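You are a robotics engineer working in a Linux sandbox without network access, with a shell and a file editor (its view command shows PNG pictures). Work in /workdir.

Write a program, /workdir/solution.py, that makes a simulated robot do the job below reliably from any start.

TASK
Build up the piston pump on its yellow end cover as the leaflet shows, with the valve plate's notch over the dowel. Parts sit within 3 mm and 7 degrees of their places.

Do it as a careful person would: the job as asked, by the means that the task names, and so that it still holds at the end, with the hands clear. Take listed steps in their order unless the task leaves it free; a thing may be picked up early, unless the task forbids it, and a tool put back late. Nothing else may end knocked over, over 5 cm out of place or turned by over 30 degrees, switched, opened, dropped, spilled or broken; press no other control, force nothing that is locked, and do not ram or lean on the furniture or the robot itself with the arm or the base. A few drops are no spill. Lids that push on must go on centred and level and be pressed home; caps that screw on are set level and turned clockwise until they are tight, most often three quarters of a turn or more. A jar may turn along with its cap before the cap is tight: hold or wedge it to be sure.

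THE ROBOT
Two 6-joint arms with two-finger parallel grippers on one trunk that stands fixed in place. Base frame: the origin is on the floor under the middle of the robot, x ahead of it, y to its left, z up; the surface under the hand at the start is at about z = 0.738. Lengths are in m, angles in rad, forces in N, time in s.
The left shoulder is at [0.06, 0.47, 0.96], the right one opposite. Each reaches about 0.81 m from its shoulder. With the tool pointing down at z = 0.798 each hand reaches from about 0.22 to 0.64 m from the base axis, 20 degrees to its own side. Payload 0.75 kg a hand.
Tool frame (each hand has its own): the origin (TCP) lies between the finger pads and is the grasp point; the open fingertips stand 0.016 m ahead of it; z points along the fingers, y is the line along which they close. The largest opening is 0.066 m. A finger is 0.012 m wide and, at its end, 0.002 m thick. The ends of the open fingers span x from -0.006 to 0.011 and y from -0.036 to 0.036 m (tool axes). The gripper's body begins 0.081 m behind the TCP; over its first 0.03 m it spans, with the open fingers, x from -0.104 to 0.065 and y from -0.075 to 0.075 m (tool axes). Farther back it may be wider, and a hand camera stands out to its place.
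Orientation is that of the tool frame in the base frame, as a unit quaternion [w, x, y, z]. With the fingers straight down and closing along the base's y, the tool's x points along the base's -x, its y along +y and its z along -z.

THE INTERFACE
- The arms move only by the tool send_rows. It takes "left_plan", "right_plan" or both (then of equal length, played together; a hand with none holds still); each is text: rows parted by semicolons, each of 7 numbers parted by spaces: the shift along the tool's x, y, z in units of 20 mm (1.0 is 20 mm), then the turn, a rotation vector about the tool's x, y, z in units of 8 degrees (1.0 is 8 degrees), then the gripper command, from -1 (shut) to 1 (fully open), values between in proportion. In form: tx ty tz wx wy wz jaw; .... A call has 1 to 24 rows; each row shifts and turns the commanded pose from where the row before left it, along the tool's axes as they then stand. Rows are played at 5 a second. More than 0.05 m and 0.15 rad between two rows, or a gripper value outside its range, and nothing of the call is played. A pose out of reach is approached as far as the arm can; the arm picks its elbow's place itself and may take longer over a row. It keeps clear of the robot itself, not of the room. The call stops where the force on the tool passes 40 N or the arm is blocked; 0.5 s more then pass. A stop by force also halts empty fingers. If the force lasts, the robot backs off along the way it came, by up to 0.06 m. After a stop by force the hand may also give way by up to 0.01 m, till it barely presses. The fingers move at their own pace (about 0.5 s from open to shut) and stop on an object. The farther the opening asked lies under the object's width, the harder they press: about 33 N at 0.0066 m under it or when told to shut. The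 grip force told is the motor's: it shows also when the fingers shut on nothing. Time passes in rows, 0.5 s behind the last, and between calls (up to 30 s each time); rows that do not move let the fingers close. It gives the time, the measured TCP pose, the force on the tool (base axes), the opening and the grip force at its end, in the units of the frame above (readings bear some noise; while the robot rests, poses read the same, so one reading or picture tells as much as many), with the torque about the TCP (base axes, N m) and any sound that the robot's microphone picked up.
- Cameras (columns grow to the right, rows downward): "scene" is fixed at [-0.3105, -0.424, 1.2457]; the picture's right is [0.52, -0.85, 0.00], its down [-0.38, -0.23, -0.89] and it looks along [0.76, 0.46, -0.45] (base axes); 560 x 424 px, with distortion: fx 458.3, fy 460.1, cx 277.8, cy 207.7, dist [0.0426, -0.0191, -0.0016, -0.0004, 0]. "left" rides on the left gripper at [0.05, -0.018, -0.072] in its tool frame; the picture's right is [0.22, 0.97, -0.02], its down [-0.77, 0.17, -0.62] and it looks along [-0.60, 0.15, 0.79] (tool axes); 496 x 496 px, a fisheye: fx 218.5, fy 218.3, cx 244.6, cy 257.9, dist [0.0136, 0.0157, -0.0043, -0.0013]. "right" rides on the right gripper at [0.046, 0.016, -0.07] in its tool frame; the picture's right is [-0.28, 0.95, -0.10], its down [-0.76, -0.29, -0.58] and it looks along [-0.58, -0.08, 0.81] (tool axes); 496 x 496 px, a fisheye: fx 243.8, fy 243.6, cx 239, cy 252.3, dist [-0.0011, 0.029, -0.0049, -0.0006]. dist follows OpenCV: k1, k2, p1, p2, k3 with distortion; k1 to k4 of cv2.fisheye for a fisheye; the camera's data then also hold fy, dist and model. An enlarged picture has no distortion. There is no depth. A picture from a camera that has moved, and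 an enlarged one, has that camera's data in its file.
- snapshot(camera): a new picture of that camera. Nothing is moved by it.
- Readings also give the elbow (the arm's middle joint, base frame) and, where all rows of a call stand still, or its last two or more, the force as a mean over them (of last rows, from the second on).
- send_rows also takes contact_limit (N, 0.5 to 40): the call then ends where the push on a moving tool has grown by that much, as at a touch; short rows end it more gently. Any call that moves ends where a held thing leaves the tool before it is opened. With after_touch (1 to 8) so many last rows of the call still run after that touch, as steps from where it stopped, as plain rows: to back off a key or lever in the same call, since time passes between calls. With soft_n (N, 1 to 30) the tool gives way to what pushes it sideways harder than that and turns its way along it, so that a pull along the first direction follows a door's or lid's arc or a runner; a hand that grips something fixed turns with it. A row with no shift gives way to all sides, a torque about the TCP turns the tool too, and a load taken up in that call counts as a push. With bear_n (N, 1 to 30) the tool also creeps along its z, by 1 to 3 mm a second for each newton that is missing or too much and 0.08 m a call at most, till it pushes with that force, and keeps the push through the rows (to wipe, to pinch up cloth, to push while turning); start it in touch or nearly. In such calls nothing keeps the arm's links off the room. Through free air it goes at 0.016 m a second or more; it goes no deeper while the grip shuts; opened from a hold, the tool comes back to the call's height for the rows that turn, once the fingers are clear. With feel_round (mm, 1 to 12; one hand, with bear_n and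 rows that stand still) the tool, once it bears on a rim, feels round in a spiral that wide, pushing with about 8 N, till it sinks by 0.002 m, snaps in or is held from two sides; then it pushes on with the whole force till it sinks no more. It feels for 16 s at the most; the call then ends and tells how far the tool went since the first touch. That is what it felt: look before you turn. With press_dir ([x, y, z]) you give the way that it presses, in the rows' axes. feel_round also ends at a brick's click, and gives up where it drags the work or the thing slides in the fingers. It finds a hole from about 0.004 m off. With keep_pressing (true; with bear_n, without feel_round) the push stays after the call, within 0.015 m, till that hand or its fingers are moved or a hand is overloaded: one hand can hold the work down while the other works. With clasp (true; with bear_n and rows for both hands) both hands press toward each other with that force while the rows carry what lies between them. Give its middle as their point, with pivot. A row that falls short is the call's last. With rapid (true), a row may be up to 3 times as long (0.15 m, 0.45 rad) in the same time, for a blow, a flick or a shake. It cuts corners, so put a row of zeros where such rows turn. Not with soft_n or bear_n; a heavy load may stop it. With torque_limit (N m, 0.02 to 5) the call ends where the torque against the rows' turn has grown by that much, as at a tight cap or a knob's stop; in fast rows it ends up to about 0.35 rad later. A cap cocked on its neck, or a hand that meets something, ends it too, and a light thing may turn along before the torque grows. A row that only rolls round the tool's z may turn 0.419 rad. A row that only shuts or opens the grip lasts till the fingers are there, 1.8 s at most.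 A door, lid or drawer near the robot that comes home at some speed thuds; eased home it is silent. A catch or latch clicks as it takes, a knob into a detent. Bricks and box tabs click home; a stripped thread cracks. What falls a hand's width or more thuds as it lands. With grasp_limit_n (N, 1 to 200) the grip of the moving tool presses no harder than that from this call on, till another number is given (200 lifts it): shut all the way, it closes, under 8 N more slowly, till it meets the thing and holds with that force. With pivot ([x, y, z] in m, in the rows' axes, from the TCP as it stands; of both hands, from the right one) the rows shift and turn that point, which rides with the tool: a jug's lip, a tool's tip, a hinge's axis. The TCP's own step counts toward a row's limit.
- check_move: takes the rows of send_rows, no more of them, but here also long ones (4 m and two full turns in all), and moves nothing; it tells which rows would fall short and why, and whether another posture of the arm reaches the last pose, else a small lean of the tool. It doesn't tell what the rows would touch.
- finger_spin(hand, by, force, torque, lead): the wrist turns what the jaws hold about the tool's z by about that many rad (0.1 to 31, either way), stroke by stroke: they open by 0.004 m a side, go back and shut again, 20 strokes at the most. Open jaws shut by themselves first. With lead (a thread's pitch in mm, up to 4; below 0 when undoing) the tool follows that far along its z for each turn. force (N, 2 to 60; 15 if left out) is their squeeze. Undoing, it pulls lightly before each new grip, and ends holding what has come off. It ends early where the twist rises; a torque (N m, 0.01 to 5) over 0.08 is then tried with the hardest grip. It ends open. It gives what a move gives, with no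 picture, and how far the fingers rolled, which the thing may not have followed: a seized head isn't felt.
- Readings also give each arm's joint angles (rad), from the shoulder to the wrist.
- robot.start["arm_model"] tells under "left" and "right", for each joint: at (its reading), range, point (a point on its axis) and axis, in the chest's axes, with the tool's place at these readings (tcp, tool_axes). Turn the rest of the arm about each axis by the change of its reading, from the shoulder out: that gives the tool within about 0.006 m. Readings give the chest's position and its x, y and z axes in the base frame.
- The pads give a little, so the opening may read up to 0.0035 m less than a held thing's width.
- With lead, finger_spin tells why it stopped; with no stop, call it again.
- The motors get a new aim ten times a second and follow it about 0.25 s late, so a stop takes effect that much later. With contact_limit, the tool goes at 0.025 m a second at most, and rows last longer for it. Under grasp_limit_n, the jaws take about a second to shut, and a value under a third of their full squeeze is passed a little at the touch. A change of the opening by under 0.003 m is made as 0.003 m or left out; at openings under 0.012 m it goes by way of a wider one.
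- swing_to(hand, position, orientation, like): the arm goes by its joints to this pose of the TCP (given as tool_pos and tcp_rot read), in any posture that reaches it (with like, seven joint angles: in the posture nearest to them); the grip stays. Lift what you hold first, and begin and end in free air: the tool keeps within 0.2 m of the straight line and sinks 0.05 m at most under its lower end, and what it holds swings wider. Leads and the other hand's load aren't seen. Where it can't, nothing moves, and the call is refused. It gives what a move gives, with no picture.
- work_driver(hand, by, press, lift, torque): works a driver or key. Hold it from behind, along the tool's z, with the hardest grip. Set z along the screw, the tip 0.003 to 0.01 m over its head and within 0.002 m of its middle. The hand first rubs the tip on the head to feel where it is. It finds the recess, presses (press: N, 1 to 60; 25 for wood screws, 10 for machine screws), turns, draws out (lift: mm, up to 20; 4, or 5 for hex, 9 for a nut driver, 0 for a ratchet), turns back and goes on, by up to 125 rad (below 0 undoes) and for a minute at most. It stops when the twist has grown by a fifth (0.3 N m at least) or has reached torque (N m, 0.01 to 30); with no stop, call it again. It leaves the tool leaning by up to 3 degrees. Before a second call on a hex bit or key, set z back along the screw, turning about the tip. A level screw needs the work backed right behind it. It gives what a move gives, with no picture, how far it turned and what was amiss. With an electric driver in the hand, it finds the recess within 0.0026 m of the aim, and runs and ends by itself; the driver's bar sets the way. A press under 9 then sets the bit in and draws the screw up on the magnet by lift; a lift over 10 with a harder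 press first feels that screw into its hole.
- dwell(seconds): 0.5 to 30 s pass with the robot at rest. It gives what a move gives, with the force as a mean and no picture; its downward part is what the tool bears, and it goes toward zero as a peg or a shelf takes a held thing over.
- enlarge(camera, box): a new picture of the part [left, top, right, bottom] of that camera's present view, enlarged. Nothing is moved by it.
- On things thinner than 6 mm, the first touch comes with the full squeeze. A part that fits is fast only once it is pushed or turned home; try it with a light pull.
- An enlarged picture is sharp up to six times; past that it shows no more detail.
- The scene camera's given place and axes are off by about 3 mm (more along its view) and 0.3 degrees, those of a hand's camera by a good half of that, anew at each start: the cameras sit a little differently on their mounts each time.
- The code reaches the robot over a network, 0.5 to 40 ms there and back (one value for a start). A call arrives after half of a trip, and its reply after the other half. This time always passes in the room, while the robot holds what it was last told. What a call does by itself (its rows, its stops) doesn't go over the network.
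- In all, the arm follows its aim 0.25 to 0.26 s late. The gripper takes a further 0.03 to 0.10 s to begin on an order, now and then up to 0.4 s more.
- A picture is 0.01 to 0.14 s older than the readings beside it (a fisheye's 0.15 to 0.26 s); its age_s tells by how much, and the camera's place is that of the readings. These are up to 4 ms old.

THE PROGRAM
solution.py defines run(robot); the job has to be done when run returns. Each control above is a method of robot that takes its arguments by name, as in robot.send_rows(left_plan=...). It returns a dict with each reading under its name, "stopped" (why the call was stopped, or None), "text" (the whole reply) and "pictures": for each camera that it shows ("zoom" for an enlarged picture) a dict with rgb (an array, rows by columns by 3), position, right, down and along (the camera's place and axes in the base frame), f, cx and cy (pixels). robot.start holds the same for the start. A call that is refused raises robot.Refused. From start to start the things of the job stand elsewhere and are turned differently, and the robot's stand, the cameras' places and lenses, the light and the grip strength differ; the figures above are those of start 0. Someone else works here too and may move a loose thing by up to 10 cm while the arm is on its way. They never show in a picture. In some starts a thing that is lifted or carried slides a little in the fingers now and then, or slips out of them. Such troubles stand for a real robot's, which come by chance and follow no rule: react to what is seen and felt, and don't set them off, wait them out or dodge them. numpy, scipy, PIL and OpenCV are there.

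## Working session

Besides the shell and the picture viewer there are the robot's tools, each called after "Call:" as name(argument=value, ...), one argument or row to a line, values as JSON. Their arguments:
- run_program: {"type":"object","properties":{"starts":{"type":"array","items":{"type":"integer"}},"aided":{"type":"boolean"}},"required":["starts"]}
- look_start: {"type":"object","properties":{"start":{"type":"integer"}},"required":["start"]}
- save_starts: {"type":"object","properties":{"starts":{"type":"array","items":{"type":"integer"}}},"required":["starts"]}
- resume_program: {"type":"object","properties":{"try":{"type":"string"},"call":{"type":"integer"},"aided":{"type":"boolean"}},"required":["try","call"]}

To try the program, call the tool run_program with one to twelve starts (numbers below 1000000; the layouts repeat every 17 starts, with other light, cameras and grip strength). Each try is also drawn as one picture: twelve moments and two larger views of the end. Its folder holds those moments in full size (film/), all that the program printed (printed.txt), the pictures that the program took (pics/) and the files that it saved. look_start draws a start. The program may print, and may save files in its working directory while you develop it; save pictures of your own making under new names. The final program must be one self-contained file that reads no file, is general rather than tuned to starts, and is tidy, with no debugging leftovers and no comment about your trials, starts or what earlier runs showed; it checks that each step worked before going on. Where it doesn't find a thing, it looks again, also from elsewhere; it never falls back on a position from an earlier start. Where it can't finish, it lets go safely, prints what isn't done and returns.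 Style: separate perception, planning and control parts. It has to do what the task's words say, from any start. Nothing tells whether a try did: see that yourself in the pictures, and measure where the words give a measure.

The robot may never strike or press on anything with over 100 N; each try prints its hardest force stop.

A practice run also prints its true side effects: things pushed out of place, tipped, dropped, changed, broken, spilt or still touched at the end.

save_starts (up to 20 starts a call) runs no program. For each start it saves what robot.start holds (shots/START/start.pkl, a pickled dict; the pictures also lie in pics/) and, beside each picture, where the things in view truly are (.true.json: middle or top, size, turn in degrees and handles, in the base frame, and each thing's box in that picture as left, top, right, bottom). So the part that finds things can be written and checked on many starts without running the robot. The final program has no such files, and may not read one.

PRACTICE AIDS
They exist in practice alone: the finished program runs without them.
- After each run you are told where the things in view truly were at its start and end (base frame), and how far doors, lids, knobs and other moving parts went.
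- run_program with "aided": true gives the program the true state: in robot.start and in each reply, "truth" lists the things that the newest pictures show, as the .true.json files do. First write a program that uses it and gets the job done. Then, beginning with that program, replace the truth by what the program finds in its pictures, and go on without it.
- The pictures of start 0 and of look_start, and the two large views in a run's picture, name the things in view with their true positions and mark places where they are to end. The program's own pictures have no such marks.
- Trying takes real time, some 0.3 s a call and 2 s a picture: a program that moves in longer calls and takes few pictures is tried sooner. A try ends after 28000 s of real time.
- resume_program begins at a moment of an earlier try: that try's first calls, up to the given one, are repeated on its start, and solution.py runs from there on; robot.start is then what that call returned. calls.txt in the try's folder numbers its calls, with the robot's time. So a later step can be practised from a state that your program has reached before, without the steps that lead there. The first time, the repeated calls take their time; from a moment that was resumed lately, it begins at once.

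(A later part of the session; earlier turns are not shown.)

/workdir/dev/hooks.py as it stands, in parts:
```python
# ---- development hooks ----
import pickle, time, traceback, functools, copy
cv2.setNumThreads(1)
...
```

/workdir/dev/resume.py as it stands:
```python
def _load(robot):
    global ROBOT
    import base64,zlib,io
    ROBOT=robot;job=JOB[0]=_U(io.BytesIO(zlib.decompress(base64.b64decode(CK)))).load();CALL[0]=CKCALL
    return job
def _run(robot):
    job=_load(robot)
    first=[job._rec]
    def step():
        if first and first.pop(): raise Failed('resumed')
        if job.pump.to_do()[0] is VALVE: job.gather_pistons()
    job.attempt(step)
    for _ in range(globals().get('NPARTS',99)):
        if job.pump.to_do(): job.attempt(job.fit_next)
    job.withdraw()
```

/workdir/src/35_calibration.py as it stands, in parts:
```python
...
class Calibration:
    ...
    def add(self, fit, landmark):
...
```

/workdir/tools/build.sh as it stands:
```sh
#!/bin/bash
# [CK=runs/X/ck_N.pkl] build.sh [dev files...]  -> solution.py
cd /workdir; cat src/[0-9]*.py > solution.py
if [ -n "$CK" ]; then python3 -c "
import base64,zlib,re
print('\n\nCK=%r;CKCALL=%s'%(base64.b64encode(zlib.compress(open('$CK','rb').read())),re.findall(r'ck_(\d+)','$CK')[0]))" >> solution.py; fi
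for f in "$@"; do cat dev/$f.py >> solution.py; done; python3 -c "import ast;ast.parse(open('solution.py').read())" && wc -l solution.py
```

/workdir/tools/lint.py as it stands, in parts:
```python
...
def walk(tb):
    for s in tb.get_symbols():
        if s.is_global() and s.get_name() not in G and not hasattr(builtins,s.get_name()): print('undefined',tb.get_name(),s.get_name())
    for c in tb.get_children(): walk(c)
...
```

Call:
run_program(
  starts=[103,104,105,106,107,108,111,112,113,114,115,116],
)

```text
start 103: the program ran to its end; ended at 113 s after 113 calls; force stops 0; side effects: none; picture: runs/045_start103/film.png
truly, at the start (base frame, m): valve plate middle [0.353, 0.166, 0.769], turned -117.0 degrees; cylinder barrel middle [0.399, 0.404, 0.769], turned -154.0 degrees; barrel spring middle [0.319, -0.126, 0.753], turned 77.0 degrees; ball guide middle [0.537, 0.054, 0.755], turned -9.0 degrees; retainer plate middle [0.359, 0.078, 0.767], turned 94.0 degrees; drive shaft middle [0.488, -0.4, 0.816], turned 135.0 degrees; thrust plate middle [0.346, 0.254, 0.77], turned 71.0 degrees; pump piston middle [0.361, -0.173, 0.774], turned 40.0 degrees; pump piston middle [0.352, -0.249, 0.774], turned -156.0 degrees; pump piston middle [0.323, -0.227, 0.774], turned -110.0 degrees; pump piston middle [0.331, -0.489, 0.774], turned 5.0 degrees; pump piston middle [0.556, -0.164, 0.774], turned 115.0 degrees; pump piston middle [0.502, -0.221, 0.774], turned -159.0 degrees; pump piston middle [0.561, -0.34, 0.774], turned 98.0 degrees; pump end cover middle [0.453, -0.089, 0.766], turned -130.0 degrees; piston block middle [0.464, -0.337, 0.762], turned -91.0 degrees
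truly, at the end (base frame, m): valve plate middle [0.353, 0.166, 0.769], turned -117.0 degrees; cylinder barrel middle [0.399, 0.404, 0.769], turned -154.0 degrees; barrel spring middle [0.319, -0.126, 0.753], turned 77.0 degrees; ball guide middle [0.537, 0.054, 0.755], turned -9.0 degrees; retainer plate middle [0.359, 0.078, 0.767], turned 94.0 degrees; drive shaft middle [0.488, -0.4, 0.816], turned 135.0 degrees; thrust plate middle [0.346, 0.254, 0.77], turned 71.0 degrees; pump piston middle [0.361, -0.173, 0.774], turned 40.0 degrees; pump piston middle [0.352, -0.249, 0.774], turned -156.0 degrees; pump piston middle [0.323, -0.227, 0.774], turned -110.0 degrees; pump piston middle [0.331, -0.489, 0.774], turned 5.0 degrees; pump piston middle [0.556, -0.164, 0.774], turned 115.0 degrees; pump piston middle [0.502, -0.221, 0.774], turned -159.0 degrees; pump piston middle [0.561, -0.34, 0.774], turned 98.0 degrees; pump end cover middle [0.453, -0.089, 0.766], turned -130.0 degrees; piston block middle [0.464, -0.337, 0.762], turned -91.0 degrees
kind,guess,reach,yaws,lifts,tilt)
  File "solution.py", line 652, in locate
    view = view.blueness() if kind is SPRING else view
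           ~~~~~~~~~~~~~^^
  File "solution.py", line 452, in blueness
    view = copy(self)
TypeError: 'module' object is not callable. Did you mean: 'copy.copy(...)'?

start 104: the program ran to its end; ended at 104 s after 93 calls; force stops 0; side effects: none; picture: runs/045_start104/film.png
truly, at the start (base frame, m): valve plate middle [0.36, 0.288, 0.753], turned 90.0 degrees; cylinder barrel middle [0.432, 0.316, 0.762], turned -5.0 degrees; barrel spring middle [0.604, 0.11, 0.737], turned 55.0 degrees; ball guide middle [0.366, -0.057, 0.739], turned 84.0 degrees; retainer plate middle [0.379, 0.113, 0.752], turned -82.0 degrees; drive shaft middle [0.505, -0.367, 0.8], turned -65.0 degrees; thrust plate middle [0.369, 0.201, 0.754], turned -172.0 degrees; pump piston middle [0.543, -0.187, 0.759], turned 102.0 degrees; pump piston middle [0.355, -0.375, 0.759], turned -61.0 degrees; pump piston middle [0.376, -0.282, 0.759], turned 104.0 degrees; pump piston middle [0.412, -0.46, 0.759], turned -44.0 degrees; pump piston middle [0.588, -0.105, 0.759], turned 4.0 degrees; pump piston middle [0.486, -0.183, 0.759], turned -44.0 degrees; pump piston middle [0.563, -0.237, 0.759], turned 58.0 degrees; parts board middle [0.417, 0.206, 0.742], turned -84.0 degrees; pump end cover middle [0.491, -0.069, 0.751], turned -140.0 degrees
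truly, at the end (base frame, m): valve plate middle [0.36, 0.288, 0.753], turned 90.0 degrees; cylinder barrel middle [0.432, 0.316, 0.762], turned -5.0 degrees; barrel spring middle [0.604, 0.11, 0.737], turned 55.0 degrees; ball guide middle [0.366, -0.057, 0.739], turned 84.0 degrees; retainer plate middle [0.379, 0.113, 0.752], turned -82.0 degrees; drive shaft middle [0.505, -0.367, 0.8], turned -65.0 degrees; thrust plate middle [0.369, 0.201, 0.754], turned -172.0 degrees; pump piston middle [0.543, -0.187, 0.759], turned 102.0 degrees; pump piston middle [0.355, -0.375, 0.759], turned -61.0 degrees; pump piston middle [0.376, -0.282, 0.759], turned 104.0 degrees; pump piston middle [0.412, -0.46, 0.759], turned -44.0 degrees; pump piston middle [0.588, -0.105, 0.759], turned 4.0 degrees; pump piston middle [0.486, -0.183, 0.759], turned -44.0 degrees; pump piston middle [0.563, -0.237, 0.759], turned 58.0 degrees; parts board middle [0.417, 0.206, 0.742], turned -84.0 degrees; piston block middle [0.478, -0.305, 0.746], turned -88.0 degrees
kind,guess,reach,yaws,lifts,tilt)
  File "solution.py", line 652, in locate
    view = view.blueness() if kind is SPRING else view
           ~~~~~~~~~~~~~^^
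  File "solution.py", line 452, in blueness
    view = copy(self)
TypeError: 'module' object is not callable. Did you mean: 'copy.copy(...)'?

start 105: the program ran to its end; ended at 94 s after 82 calls; force stops 0; side effects: none; picture: runs/045_start105/film.png
truly, at the start (base frame, m): valve plate middle [0.409, 0.213, 0.763], turned 133.0 degrees; cylinder barrel middle [0.534, 0.191, 0.772], turned 143.0 degrees; barrel spring middle [0.335, 0.103, 0.747], turned -169.0 degrees; ball guide middle [0.558, 0.344, 0.758], turned -39.0 degrees; retainer plate middle [0.422, 0.299, 0.762], turned 62.0 degrees; drive shaft middle [0.445, -0.307, 0.81], turned -83.0 degrees; thrust plate middle [0.437, 0.386, 0.764], turned -44.0 degrees; pump piston middle [0.321, -0.093, 0.769], turned 8.0 degrees; pump piston middle [0.411, -0.215, 0.773], turned -136.0 degrees; pump piston middle [0.332, -0.216, 0.769], turned 153.0 degrees; pump piston middle [0.552, -0.014, 0.769], turned -3.0 degrees; pump piston middle [0.573, -0.139, 0.769], turned -120.0 degrees; pump piston middle [0.551, -0.233, 0.769], turned 113.0 degrees; pump end cover middle [0.449, 0.012, 0.76], turned -74.0 degrees; parts board middle [0.47, 0.292, 0.752], turned -99.0 degrees; piston block middle [0.432, -0.24, 0.756], turned -100.0 degrees
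truly, at the end (base frame, m): valve plate middle [0.409, 0.213, 0.763], turned 133.0 degrees; cylinder barrel middle [0.534, 0.191, 0.772], turned 143.0 degrees; barrel spring middle [0.335, 0.103, 0.747], turned -169.0 degrees; ball guide middle [0.558, 0.344, 0.758], turned -39.0 degrees; retainer plate middle [0.422, 0.299, 0.762], turned 62.0 degrees; drive shaft middle [0.445, -0.307, 0.81], turned -83.0 degrees; thrust plate middle [0.437, 0.386, 0.764], turned -44.0 degrees; pump piston middle [0.321, -0.093, 0.769], turned 8.0 degrees; pump piston middle [0.411, -0.215, 0.773], turned -136.0 degrees; pump piston middle [0.332, -0.216, 0.769], turned 153.0 degrees; pump piston middle [0.532, -0.364, 0.769], turned -16.0 degrees; pump piston middle [0.552, -0.014, 0.769], turned -3.0 degrees; pump piston middle [0.573, -0.139, 0.769], turned -120.0 degrees; pump piston middle [0.551, -0.233, 0.769], turned 113.0 degrees; pump end cover middle [0.449, 0.012, 0.76], turned -74.0 degrees; piston block middle [0.432, -0.24, 0.756], turned -100.0 degrees
kind,guess,reach,yaws,lifts,tilt)
  File "solution.py", line 652, in locate
    view = view.blueness() if kind is SPRING else view
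           ~~~~~~~~~~~~~^^
  File "solution.py", line 452, in blueness
    view = copy(self)
TypeError: 'module' object is not callable. Did you mean: 'copy.copy(...)'?

start 106: the program ran to its end; ended at 97 s after 87 calls; force stops 0; side effects: none; picture: runs/045_start106/film.png
truly, at the start (base frame, m): valve plate middle [0.405, 0.115, 0.77], turned -148.0 degrees; cylinder barrel middle [0.519, 0.116, 0.779], turned 91.0 degrees; barrel spring middle [0.494, 0.43, 0.754], turned -161.0 degrees; ball guide middle [0.611, 0.325, 0.756], turned 29.0 degrees; retainer plate middle [0.405, 0.203, 0.769], turned -68.0 degrees; drive shaft middle [0.48, -0.335, 0.817], turned -79.0 degrees; thrust plate middle [0.402, 0.291, 0.771], turned -44.0 degrees; pump piston middle [0.329, -0.239, 0.776], turned 6.0 degrees; pump piston middle [0.377, -0.278, 0.776], turned -3.0 degrees; pump piston middle [0.355, -0.322, 0.776], turned -56.0 degrees; pump piston middle [0.382, -0.413, 0.776], turned 29.0 degrees; pump piston middle [0.439, -0.137, 0.776], turned -90.0 degrees; pump piston middle [0.56, -0.236, 0.776], turned 149.0 degrees; pump piston middle [0.48, -0.293, 0.78], turned 160.0 degrees; pump end cover middle [0.484, -0.02, 0.768], turned -73.0 degrees; piston block middle [0.456, -0.272, 0.763], turned -91.0 degrees
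truly, at the end (base frame, m): valve plate middle [0.405, 0.115, 0.77], turned -148.0 degrees; cylinder barrel middle [0.519, 0.116, 0.779], turned 91.0 degrees; barrel spring middle [0.494, 0.43, 0.754], turned -161.0 degrees; ball guide middle [0.611, 0.325, 0.756], turned 29.0 degrees; retainer plate middle [0.405, 0.203, 0.769], turned -68.0 degrees; drive shaft middle [0.48, -0.335, 0.817], turned -79.0 degrees; thrust plate middle [0.402, 0.291, 0.771], turned -44.0 degrees; pump piston middle [0.329, -0.239, 0.776], turned 6.0 degrees; pump piston middle [0.377, -0.278, 0.776], turned -3.0 degrees; pump piston middle [0.355, -0.322, 0.776], turned -56.0 degrees; pump piston middle [0.382, -0.413, 0.776], turned 29.0 degrees; pump piston middle [0.439, -0.137, 0.776], turned -90.0 degrees; pump piston middle [0.56, -0.236, 0.776], turned 149.0 degrees; pump piston middle [0.48, -0.293, 0.78], turned 160.0 degrees; piston block middle [0.456, -0.272, 0.763], turned -91.0 degrees; parts board middle [0.451, 0.204, 0.759], turned -89.0 degrees
kind,guess,reach,yaws,lifts,tilt)
  File "solution.py", line 652, in locate
    view = view.blueness() if kind is SPRING else view
           ~~~~~~~~~~~~~^^
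  File "solution.py", line 452, in blueness
    view = copy(self)
TypeError: 'module' object is not callable. Did you mean: 'copy.copy(...)'?

start 107: the program ran to its end; ended at 101 s after 92 calls; force stops 0; side effects: none; picture: runs/045_start107/film.png
truly, at the start (base frame, m): valve plate middle [0.325, 0.175, 0.757], turned -170.0 degrees; cylinder barrel middle [0.34, -0.086, 0.757], turned -158.0 degrees; barrel spring middle [0.569, 0.178, 0.741], turned -95.0 degrees; ball guide middle [0.386, 0.387, 0.752], turned -169.0 degrees; retainer plate middle [0.319, 0.264, 0.756], turned 117.0 degrees; drive shaft middle [0.534, -0.327, 0.804], turned -52.0 degrees; thrust plate middle [0.315, 0.351, 0.758], turned -155.0 degrees; pump piston middle [0.401, -0.271, 0.763], turned 53.0 degrees; pump piston middle [0.326, -0.292, 0.763], turned 10.0 degrees; pump piston middle [0.357, -0.329, 0.763], turned 136.0 degrees; pump piston middle [0.414, -0.375, 0.763], turned -3.0 degrees; pump piston middle [0.403, -0.148, 0.763], turned 180.0 degrees; pump piston middle [0.53, -0.243, 0.767], turned -157.0 degrees; pump piston middle [0.68, -0.278, 0.763], turned 122.0 degrees; parts board middle [0.368, 0.266, 0.746], turned -87.0 degrees; pump end cover middle [0.483, -0.006, 0.755], turned -80.0 degrees
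truly, at the end (base frame, m): valve plate middle [0.325, 0.175, 0.757], turned -170.0 degrees; cylinder barrel middle [0.34, -0.086, 0.757], turned -158.0 degrees; barrel spring middle [0.569, 0.178, 0.741], turned -95.0 degrees; ball guide middle [0.386, 0.387, 0.752], turned -169.0 degrees; retainer plate middle [0.319, 0.264, 0.756], turned 117.0 degrees; drive shaft middle [0.534, -0.327, 0.804], turned -52.0 degrees; thrust plate middle [0.315, 0.351, 0.758], turned -155.0 degrees; pump piston middle [0.401, -0.271, 0.763], turned 53.0 degrees; pump piston middle [0.326, -0.292, 0.763], turned 10.0 degrees; pump piston middle [0.357, -0.329, 0.763], turned 136.0 degrees; pump piston middle [0.414, -0.375, 0.763], turned -3.0 degrees; pump piston middle [0.53, -0.243, 0.767], turned -157.0 degrees; pump piston middle [0.68, -0.278, 0.763], turned 122.0 degrees; piston block middle [0.506, -0.265, 0.75], turned -88.0 degrees; parts board middle [0.368, 0.266, 0.746], turned -87.0 degrees; leaflet middle [0.729, 0.029, 0.868], turned -81.0 degrees
kind,guess,reach,yaws,lifts,tilt)
  File "solution.py", line 652, in locate
    view = view.blueness() if kind is SPRING else view
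           ~~~~~~~~~~~~~^^
  File "solution.py", line 452, in blueness
    view = copy(self)
TypeError: 'module' object is not callable. Did you mean: 'copy.copy(...)'?

start 108: the program ran to its end; ended at 94 s after 80 calls; force stops 0; side effects: none; picture: runs/045_start108/film.png
truly, at the start (base frame, m): valve plate middle [0.332, 0.149, 0.77], turned -123.0 degrees; cylinder barrel middle [0.523, 0.415, 0.77], turned -133.0 degrees; barrel spring middle [0.46, 0.132, 0.763], turned -96.0 degrees; ball guide middle [0.535, 0.187, 0.756], turned -146.0 degrees; retainer plate middle [0.315, 0.235, 0.768], turned -56.0 degrees; drive shaft middle [0.523, -0.304, 0.817], turned -2.0 degrees; thrust plate middle [0.297, 0.322, 0.771], turned 46.0 degrees; pump piston middle [0.35, -0.009, 0.775], turned -81.0 degrees; pump piston middle [0.338, -0.127, 0.775], turned -38.0 degrees; pump piston middle [0.344, -0.267, 0.775], turned 119.0 degrees; pump piston middle [0.56, -0.389, 0.775], turned -72.0 degrees; pump piston middle [0.609, -0.031, 0.775], turned 28.0 degrees; pump piston middle [0.591, -0.142, 0.775], turned 30.0 degrees; pump piston middle [0.609, -0.231, 0.775], turned -24.0 degrees; parts board middle [0.361, 0.245, 0.758], turned -79.0 degrees; pump end cover middle [0.475, -0.008, 0.767], turned -60.0 degrees
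truly, at the end (base frame, m): valve plate middle [0.332, 0.149, 0.77], turned -123.0 degrees; cylinder barrel middle [0.523, 0.415, 0.77], turned -133.0 degrees; barrel spring middle [0.46, 0.132, 0.763], turned -96.0 degrees; ball guide middle [0.535, 0.187, 0.756], turned -146.0 degrees; retainer plate middle [0.315, 0.235, 0.768], turned -56.0 degrees; drive shaft middle [0.523, -0.304, 0.817], turned -2.0 degrees; pump piston middle [0.35, -0.009, 0.775], turned -81.0 degrees; pump piston middle [0.338, -0.127, 0.775], turned -38.0 degrees; pump piston middle [0.344, -0.267, 0.775], turned 119.0 degrees; pump piston middle [0.56, -0.389, 0.775], turned -72.0 degrees; pump piston middle [0.609, -0.031, 0.775], turned 28.0 degrees; pump piston middle [0.591, -0.142, 0.775], turned 30.0 degrees; pump piston middle [0.609, -0.231, 0.775], turned -24.0 degrees; parts board middle [0.361, 0.245, 0.758], turned -79.0 degrees; pump end cover middle [0.475, -0.008, 0.767], turned -60.0 degrees; piston block middle [0.487, -0.246, 0.763], turned -80.0 degrees
kind,guess,reach,yaws,lifts,tilt)
  File "solution.py", line 652, in locate
    view = view.blueness() if kind is SPRING else view
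           ~~~~~~~~~~~~~^^
  File "solution.py", line 452, in blueness
    view = copy(self)
TypeError: 'module' object is not callable. Did you mean: 'copy.copy(...)'?

start 111: the program ran to its end; ended at 95 s after 82 calls; force stops 0; side effects: none; picture: runs/045_start111/film.png
truly, at the start (base frame, m): valve plate middle [0.495, 0.188, 0.758], turned 166.0 degrees; cylinder barrel middle [0.689, 0.288, 0.758], turned 88.0 degrees; barrel spring middle [0.392, 0.213, 0.742], turned 169.0 degrees; ball guide middle [0.568, 0.149, 0.753], turned 152.0 degrees; retainer plate middle [0.51, 0.276, 0.756], turned 69.0 degrees; drive shaft middle [0.431, -0.325, 0.805], turned -148.0 degrees; thrust plate middle [0.524, 0.362, 0.759], turned 117.0 degrees; pump piston middle [0.403, -0.008, 0.763], turned -46.0 degrees; pump piston middle [0.35, -0.073, 0.763], turned 174.0 degrees; pump piston middle [0.322, -0.31, 0.763], turned -142.0 degrees; pump piston middle [0.371, -0.391, 0.763], turned 62.0 degrees; pump piston middle [0.522, -0.16, 0.763], turned -172.0 degrees; pump piston middle [0.631, -0.262, 0.763], turned 136.0 degrees; pump piston middle [0.521, -0.208, 0.763], turned 68.0 degrees; piston block middle [0.421, -0.258, 0.751], turned -103.0 degrees; pump end cover middle [0.526, 0.005, 0.755], turned -105.0 degrees
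truly, at the end (base frame, m): valve plate middle [0.495, 0.188, 0.758], turned 166.0 degrees; cylinder barrel middle [0.689, 0.288, 0.758], turned 88.0 degrees; barrel spring middle [0.392, 0.213, 0.742], turned 169.0 degrees; ball guide middle [0.568, 0.149, 0.753], turned 152.0 degrees; retainer plate middle [0.51, 0.276, 0.756], turned 69.0 degrees; drive shaft middle [0.431, -0.325, 0.805], turned -148.0 degrees; thrust plate middle [0.524, 0.362, 0.759], turned 117.0 degrees; pump piston middle [0.403, -0.008, 0.763], turned -46.0 degrees; pump piston middle [0.35, -0.073, 0.763], turned 174.0 degrees; pump piston middle [0.322, -0.31, 0.763], turned -142.0 degrees; pump piston middle [0.371, -0.391, 0.763], turned 62.0 degrees; pump piston middle [0.522, -0.16, 0.763], turned -172.0 degrees; pump piston middle [0.631, -0.262, 0.763], turned 136.0 degrees; pump piston middle [0.521, -0.208, 0.763], turned 68.0 degrees; piston block middle [0.421, -0.258, 0.751], turned -103.0 degrees; pump end cover middle [0.526, 0.005, 0.755], turned -105.0 degrees
kind,guess,reach,yaws,lifts,tilt)
  File "solution.py", line 652, in locate
    view = view.blueness() if kind is SPRING else view
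           ~~~~~~~~~~~~~^^
  File "solution.py", line 452, in blueness
    view = copy(self)
TypeError: 'module' object is not callable. Did you mean: 'copy.copy(...)'?

start 112: the program ran to its end; ended at 94 s after 86 calls; force stops 0; side effects: none; picture: runs/045_start112/film.png
truly, at the start (base frame, m): valve plate middle [0.421, 0.117, 0.771], turned -126.0 degrees; cylinder barrel middle [0.51, 0.175, 0.78], turned -136.0 degrees; barrel spring middle [0.26, 0.115, 0.755], turned 5.0 degrees; ball guide middle [0.485, 0.323, 0.766], turned -91.0 degrees; retainer plate middle [0.394, 0.201, 0.77], turned 88.0 degrees; drive shaft middle [0.483, -0.364, 0.818], turned 89.0 degrees; thrust plate middle [0.368, 0.285, 0.772], turned 46.0 degrees; pump piston middle [0.322, -0.054, 0.777], turned -8.0 degrees; pump piston middle [0.334, -0.238, 0.777], turned -27.0 degrees; pump piston middle [0.333, -0.352, 0.777], turned 163.0 degrees; pump piston middle [0.478, -0.458, 0.777], turned 119.0 degrees; pump piston middle [0.523, -0.142, 0.777], turned -19.0 degrees; pump piston middle [0.427, -0.188, 0.777], turned -143.0 degrees; pump piston middle [0.615, -0.281, 0.777], turned -168.0 degrees; pump end cover middle [0.466, -0.056, 0.768], turned -72.0 degrees; piston block middle [0.45, -0.305, 0.764], turned -82.0 degrees
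truly, at the end (base frame, m): valve plate middle [0.421, 0.117, 0.771], turned -126.0 degrees; cylinder barrel middle [0.51, 0.175, 0.78], turned -136.0 degrees; barrel spring middle [0.26, 0.115, 0.755], turned 5.0 degrees; ball guide middle [0.485, 0.323, 0.766], turned -91.0 degrees; retainer plate middle [0.394, 0.201, 0.77], turned 88.0 degrees; drive shaft middle [0.483, -0.364, 0.818], turned 89.0 degrees; thrust plate middle [0.368, 0.285, 0.772], turned 46.0 degrees; pump piston middle [0.322, -0.054, 0.777], turned -8.0 degrees; pump piston middle [0.334, -0.238, 0.777], turned -27.0 degrees; pump piston middle [0.333, -0.352, 0.777], turned 163.0 degrees; pump piston middle [0.478, -0.458, 0.777], turned 119.0 degrees; pump piston middle [0.523, -0.142, 0.777], turned -19.0 degrees; pump piston middle [0.427, -0.188, 0.777], turned -143.0 degrees; pump piston middle [0.615, -0.281, 0.777], turned -168.0 degrees; piston block middle [0.45, -0.305, 0.764], turned -82.0 degrees; parts board middle [0.441, 0.215, 0.76], turned -73.0 degrees
kind,guess,reach,yaws,lifts,tilt)
  File "solution.py", line 652, in locate
    view = view.blueness() if kind is SPRING else view
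           ~~~~~~~~~~~~~^^
  File "solution.py", line 452, in blueness
    view = copy(self)
TypeError: 'module' object is not callable. Did you mean: 'copy.copy(...)'?

start 113: the program ran to its end; ended at 106 s after 98 calls; force stops 0; side effects: none; picture: runs/045_start113/film.png
truly, at the start (base frame, m): valve plate middle [0.352, 0.124, 0.762], turned -170.0 degrees; cylinder barrel middle [0.577, 0.126, 0.762], turned 85.0 degrees; barrel spring middle [0.553, 0.224, 0.746], turned -180.0 degrees; ball guide middle [0.32, 0.017, 0.748], turned -100.0 degrees; retainer plate middle [0.339, 0.211, 0.76], turned -70.0 degrees; drive shaft middle [0.397, -0.289, 0.809], turned 139.0 degrees; thrust plate middle [0.324, 0.297, 0.763], turned 137.0 degrees; pump piston middle [0.375, -0.087, 0.767], turned 31.0 degrees; pump piston middle [0.354, -0.201, 0.771], turned 149.0 degrees; pump piston middle [0.442, -0.352, 0.767], turned -116.0 degrees; pump piston middle [0.559, -0.412, 0.767], turned 162.0 degrees; pump piston middle [0.573, -0.029, 0.767], turned -28.0 degrees; pump piston middle [0.637, -0.079, 0.767], turned -142.0 degrees; pump piston middle [0.6, -0.185, 0.767], turned -67.0 degrees; parts board middle [0.385, 0.218, 0.75], turned -81.0 degrees; piston block middle [0.377, -0.224, 0.755], turned -95.0 degrees
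truly, at the end (base frame, m): valve plate middle [0.352, 0.124, 0.762], turned -170.0 degrees; cylinder barrel middle [0.577, 0.126, 0.762], turned 85.0 degrees; barrel spring middle [0.553, 0.224, 0.746], turned -180.0 degrees; ball guide middle [0.32, 0.017, 0.748], turned -100.0 degrees; retainer plate middle [0.339, 0.211, 0.76], turned -70.0 degrees; drive shaft middle [0.397, -0.289, 0.809], turned 139.0 degrees; thrust plate middle [0.324, 0.297, 0.763], turned 137.0 degrees; pump piston middle [0.375, -0.087, 0.767], turned 31.0 degrees; pump piston middle [0.354, -0.201, 0.771], turned 149.0 degrees; pump piston middle [0.442, -0.352, 0.767], turned -116.0 degrees; pump piston middle [0.559, -0.412, 0.767], turned 162.0 degrees; pump piston middle [0.573, -0.029, 0.767], turned -28.0 degrees; pump piston middle [0.637, -0.079, 0.767], turned -142.0 degrees; pump piston middle [0.6, -0.185, 0.767], turned -67.0 degrees; piston block middle [0.377, -0.224, 0.755], turned -95.0 degrees; parts board middle [0.385, 0.218, 0.75], turned -81.0 degrees
kind,guess,reach,yaws,lifts,tilt)
  File "solution.py", line 652, in locate
    view = view.blueness() if kind is SPRING else view
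           ~~~~~~~~~~~~~^^
  File "solution.py", line 452, in blueness
    view = copy(self)
TypeError: 'module' object is not callable. Did you mean: 'copy.copy(...)'?

start 114: the program ran to its end; ended at 109 s after 106 calls; force stops 0; side effects: none; picture: runs/045_start114/film.png
truly, at the start (base frame, m): valve plate middle [0.494, 0.344, 0.768], turned 134.0 degrees; cylinder barrel middle [0.351, -0.022, 0.768], turned 12.0 degrees; barrel spring middle [0.581, 0.144, 0.761], turned 172.0 degrees; ball guide middle [0.351, 0.229, 0.754], turned -80.0 degrees; retainer plate middle [0.519, 0.17, 0.767], turned 98.0 degrees; drive shaft middle [0.506, -0.371, 0.815], turned -135.0 degrees; thrust plate middle [0.506, 0.257, 0.769], turned -68.0 degrees; pump piston middle [0.342, -0.105, 0.774], turned 109.0 degrees; pump piston middle [0.401, -0.105, 0.774], turned -124.0 degrees; pump piston middle [0.454, -0.332, 0.778], turned -39.0 degrees; pump piston middle [0.383, -0.337, 0.774], turned -147.0 degrees; pump piston middle [0.58, -0.082, 0.774], turned 161.0 degrees; pump piston middle [0.559, -0.147, 0.774], turned 10.0 degrees; pump piston middle [0.503, -0.329, 0.778], turned -29.0 degrees; pump end cover middle [0.501, -0.009, 0.765], turned -91.0 degrees; piston block middle [0.477, -0.31, 0.761], turned -87.0 degrees
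truly, at the end (base frame, m): valve plate middle [0.494, 0.344, 0.768], turned 134.0 degrees; cylinder barrel middle [0.351, -0.022, 0.768], turned 12.0 degrees; barrel spring middle [0.581, 0.144, 0.761], turned 172.0 degrees; ball guide middle [0.351, 0.229, 0.754], turned -80.0 degrees; retainer plate middle [0.519, 0.17, 0.767], turned 98.0 degrees; drive shaft middle [0.506, -0.371, 0.815], turned -135.0 degrees; thrust plate middle [0.506, 0.257, 0.769], turned -68.0 degrees; pump piston middle [0.342, -0.105, 0.774], turned 109.0 degrees; pump piston middle [0.401, -0.105, 0.774], turned -124.0 degrees; pump piston middle [0.454, -0.332, 0.778], turned -39.0 degrees; pump piston middle [0.383, -0.337, 0.774], turned -147.0 degrees; pump piston middle [0.58, -0.082, 0.774], turned 161.0 degrees; pump piston middle [0.559, -0.147, 0.774], turned 10.0 degrees; pump piston middle [0.503, -0.329, 0.778], turned -29.0 degrees; parts board middle [0.554, 0.264, 0.757], turned -82.0 degrees; pump end cover middle [0.501, -0.009, 0.765], turned -91.0 degrees
kind,guess,reach,yaws,lifts,tilt)
  File "solution.py", line 652, in locate
    view = view.blueness() if kind is SPRING else view
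           ~~~~~~~~~~~~~^^
  File "solution.py", line 452, in blueness
    view = copy(self)
TypeError: 'module' object is not callable. Did you mean: 'copy.copy(...)'?

start 115: the program ran to its end; ended at 105 s after 100 calls; force stops 0; side effects: none; picture: runs/045_start115/film.png
truly, at the start (base frame, m): valve plate middle [0.358, 0.211, 0.762], turned -28.0 degrees; cylinder barrel middle [0.306, 0.038, 0.762], turned -32.0 degrees; barrel spring middle [0.604, 0.123, 0.746], turned 81.0 degrees; ball guide middle [0.403, 0.125, 0.748], turned 173.0 degrees; retainer plate middle [0.367, 0.3, 0.76], turned -122.0 degrees; drive shaft middle [0.381, -0.288, 0.809], turned 109.0 degrees; thrust plate middle [0.378, 0.386, 0.763], turned 157.0 degrees; pump piston middle [0.286, -0.173, 0.767], turned -104.0 degrees; pump piston middle [0.343, -0.198, 0.771], turned 12.0 degrees; pump piston middle [0.262, -0.21, 0.767], turned 33.0 degrees; pump piston middle [0.303, -0.367, 0.767], turned -36.0 degrees; pump piston middle [0.531, -0.12, 0.767], turned 140.0 degrees; pump piston middle [0.393, -0.205, 0.771], turned 135.0 degrees; pump piston middle [0.523, -0.259, 0.767], turned 53.0 degrees; parts board middle [0.416, 0.293, 0.75], turned -97.0 degrees; piston block middle [0.365, -0.222, 0.755], turned -98.0 degrees
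truly, at the end (base frame, m): valve plate middle [0.358, 0.211, 0.762], turned -28.0 degrees; cylinder barrel middle [0.306, 0.038, 0.762], turned -32.0 degrees; barrel spring middle [0.604, 0.123, 0.746], turned 81.0 degrees; ball guide middle [0.403, 0.125, 0.748], turned 173.0 degrees; retainer plate middle [0.367, 0.3, 0.76], turned -122.0 degrees; drive shaft middle [0.381, -0.288, 0.809], turned 109.0 degrees; thrust plate middle [0.378, 0.386, 0.763], turned 157.0 degrees; pump piston middle [0.286, -0.173, 0.767], turned -104.0 degrees; pump piston middle [0.343, -0.198, 0.771], turned 12.0 degrees; pump piston middle [0.262, -0.21, 0.767], turned 33.0 degrees; pump piston middle [0.303, -0.367, 0.767], turned -36.0 degrees; pump piston middle [0.531, -0.12, 0.767], turned 140.0 degrees; pump piston middle [0.393, -0.205, 0.771], turned 135.0 degrees; pump piston middle [0.523, -0.259, 0.767], turned 53.0 degrees; pump end cover middle [0.436, 0.017, 0.759], turned -100.0 degrees; parts board middle [0.416, 0.293, 0.75], turned -97.0 degrees
kind,guess,reach,yaws,lifts,tilt)
  File "solution.py", line 652, in locate
    view = view.blueness() if kind is SPRING else view
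           ~~~~~~~~~~~~~^^
  File "solution.py", line 452, in blueness
    view = copy(self)
TypeError: 'module' object is not callable. Did you mean: 'copy.copy(...)'?

start 116: the program ran to its end; ended at 96 s after 90 calls; force stops 0; side effects: none; picture: runs/045_start116/film.png
truly, at the start (base frame, m): valve plate middle [0.354, 0.099, 0.763], turned 105.0 degrees; cylinder barrel middle [0.332, -0.113, 0.763], turned -101.0 degrees; barrel spring middle [0.415, 0.127, 0.756], turned 5.0 degrees; ball guide middle [0.591, 0.284, 0.749], turned 67.0 degrees; retainer plate middle [0.359, 0.186, 0.761], turned 82.0 degrees; drive shaft middle [0.486, -0.352, 0.81], turned -131.0 degrees; thrust plate middle [0.365, 0.275, 0.764], turned 46.0 degrees; pump piston middle [0.328, -0.242, 0.768], turned 97.0 degrees; pump piston middle [0.329, -0.334, 0.768], turned 79.0 degrees; pump piston middle [0.351, -0.287, 0.768], turned 5.0 degrees; pump piston middle [0.345, -0.422, 0.768], turned -77.0 degrees; pump piston middle [0.415, -0.178, 0.768], turned -154.0 degrees; pump piston middle [0.537, -0.147, 0.768], turned 83.0 degrees; pump piston middle [0.562, -0.26, 0.768], turned -127.0 degrees; pump end cover middle [0.482, -0.041, 0.76], turned -85.0 degrees; piston block middle [0.469, -0.287, 0.756], turned -97.0 degrees
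truly, at the end (base frame, m): valve plate middle [0.354, 0.099, 0.763], turned 105.0 degrees; cylinder barrel middle [0.332, -0.113, 0.763], turned -101.0 degrees; barrel spring middle [0.415, 0.127, 0.756], turned 5.0 degrees; ball guide middle [0.591, 0.284, 0.749], turned 67.0 degrees; retainer plate middle [0.359, 0.186, 0.761], turned 82.0 degrees; drive shaft middle [0.486, -0.352, 0.81], turned -131.0 degrees; thrust plate middle [0.365, 0.275, 0.764], turned 46.0 degrees; pump piston middle [0.328, -0.242, 0.768], turned 97.0 degrees; pump piston middle [0.329, -0.334, 0.768], turned 79.0 degrees; pump piston middle [0.351, -0.287, 0.768], turned 5.0 degrees; pump piston middle [0.345, -0.422, 0.768], turned -77.0 degrees; pump piston middle [0.415, -0.178, 0.768], turned -154.0 degrees; pump piston middle [0.537, -0.147, 0.768], turned 83.0 degrees; pump piston middle [0.562, -0.26, 0.768], turned -127.0 degrees; parts board middle [0.407, 0.184, 0.751], turned -93.0 degrees; piston block middle [0.469, -0.287, 0.756], turned -97.0 degrees
kind,guess,reach,yaws,lifts,tilt)
  File "solution.py", line 652, in locate
    view = view.blueness() if kind is SPRING else view
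           ~~~~~~~~~~~~~^^
  File "solution.py", line 452, in blueness
    view = copy(self)
TypeError: 'module' object is not callable. Did you mean: 'copy.copy(...)'?
```

```bash
cd /workdir; sed -i 's/import pickle, time, traceback, functools, copy/import pickle, time, traceback/' dev/hooks.py; grep -n 'copy\.\|functools' dev/hooks.py dev/resume.py; python3 - <<'E'
import ast
def names(f):
    out=set()
    for n in ast.parse(f).body:
        if isinstance(n,(ast.FunctionDef,ast.ClassDef)): out.add(n.name)
        elif isinstance(n,(ast.Import,ast.ImportFrom)): out|={a.asname or a.name for a in n.names}
        elif isinstance(n,ast.Assign): out|={x.id for t in n.targets for x in ast.walk(t) if isinstance(x,ast.Name)}
    return out
import glob
print(names(''.join(open(f).read() for f in sorted(glob.glob('src/[0-9]*.py'))))&names(open('dev/hooks.py').read()))
E
tools/build.sh hooks
```

```text
{'locate', 'run'}
2532 solution.py
```

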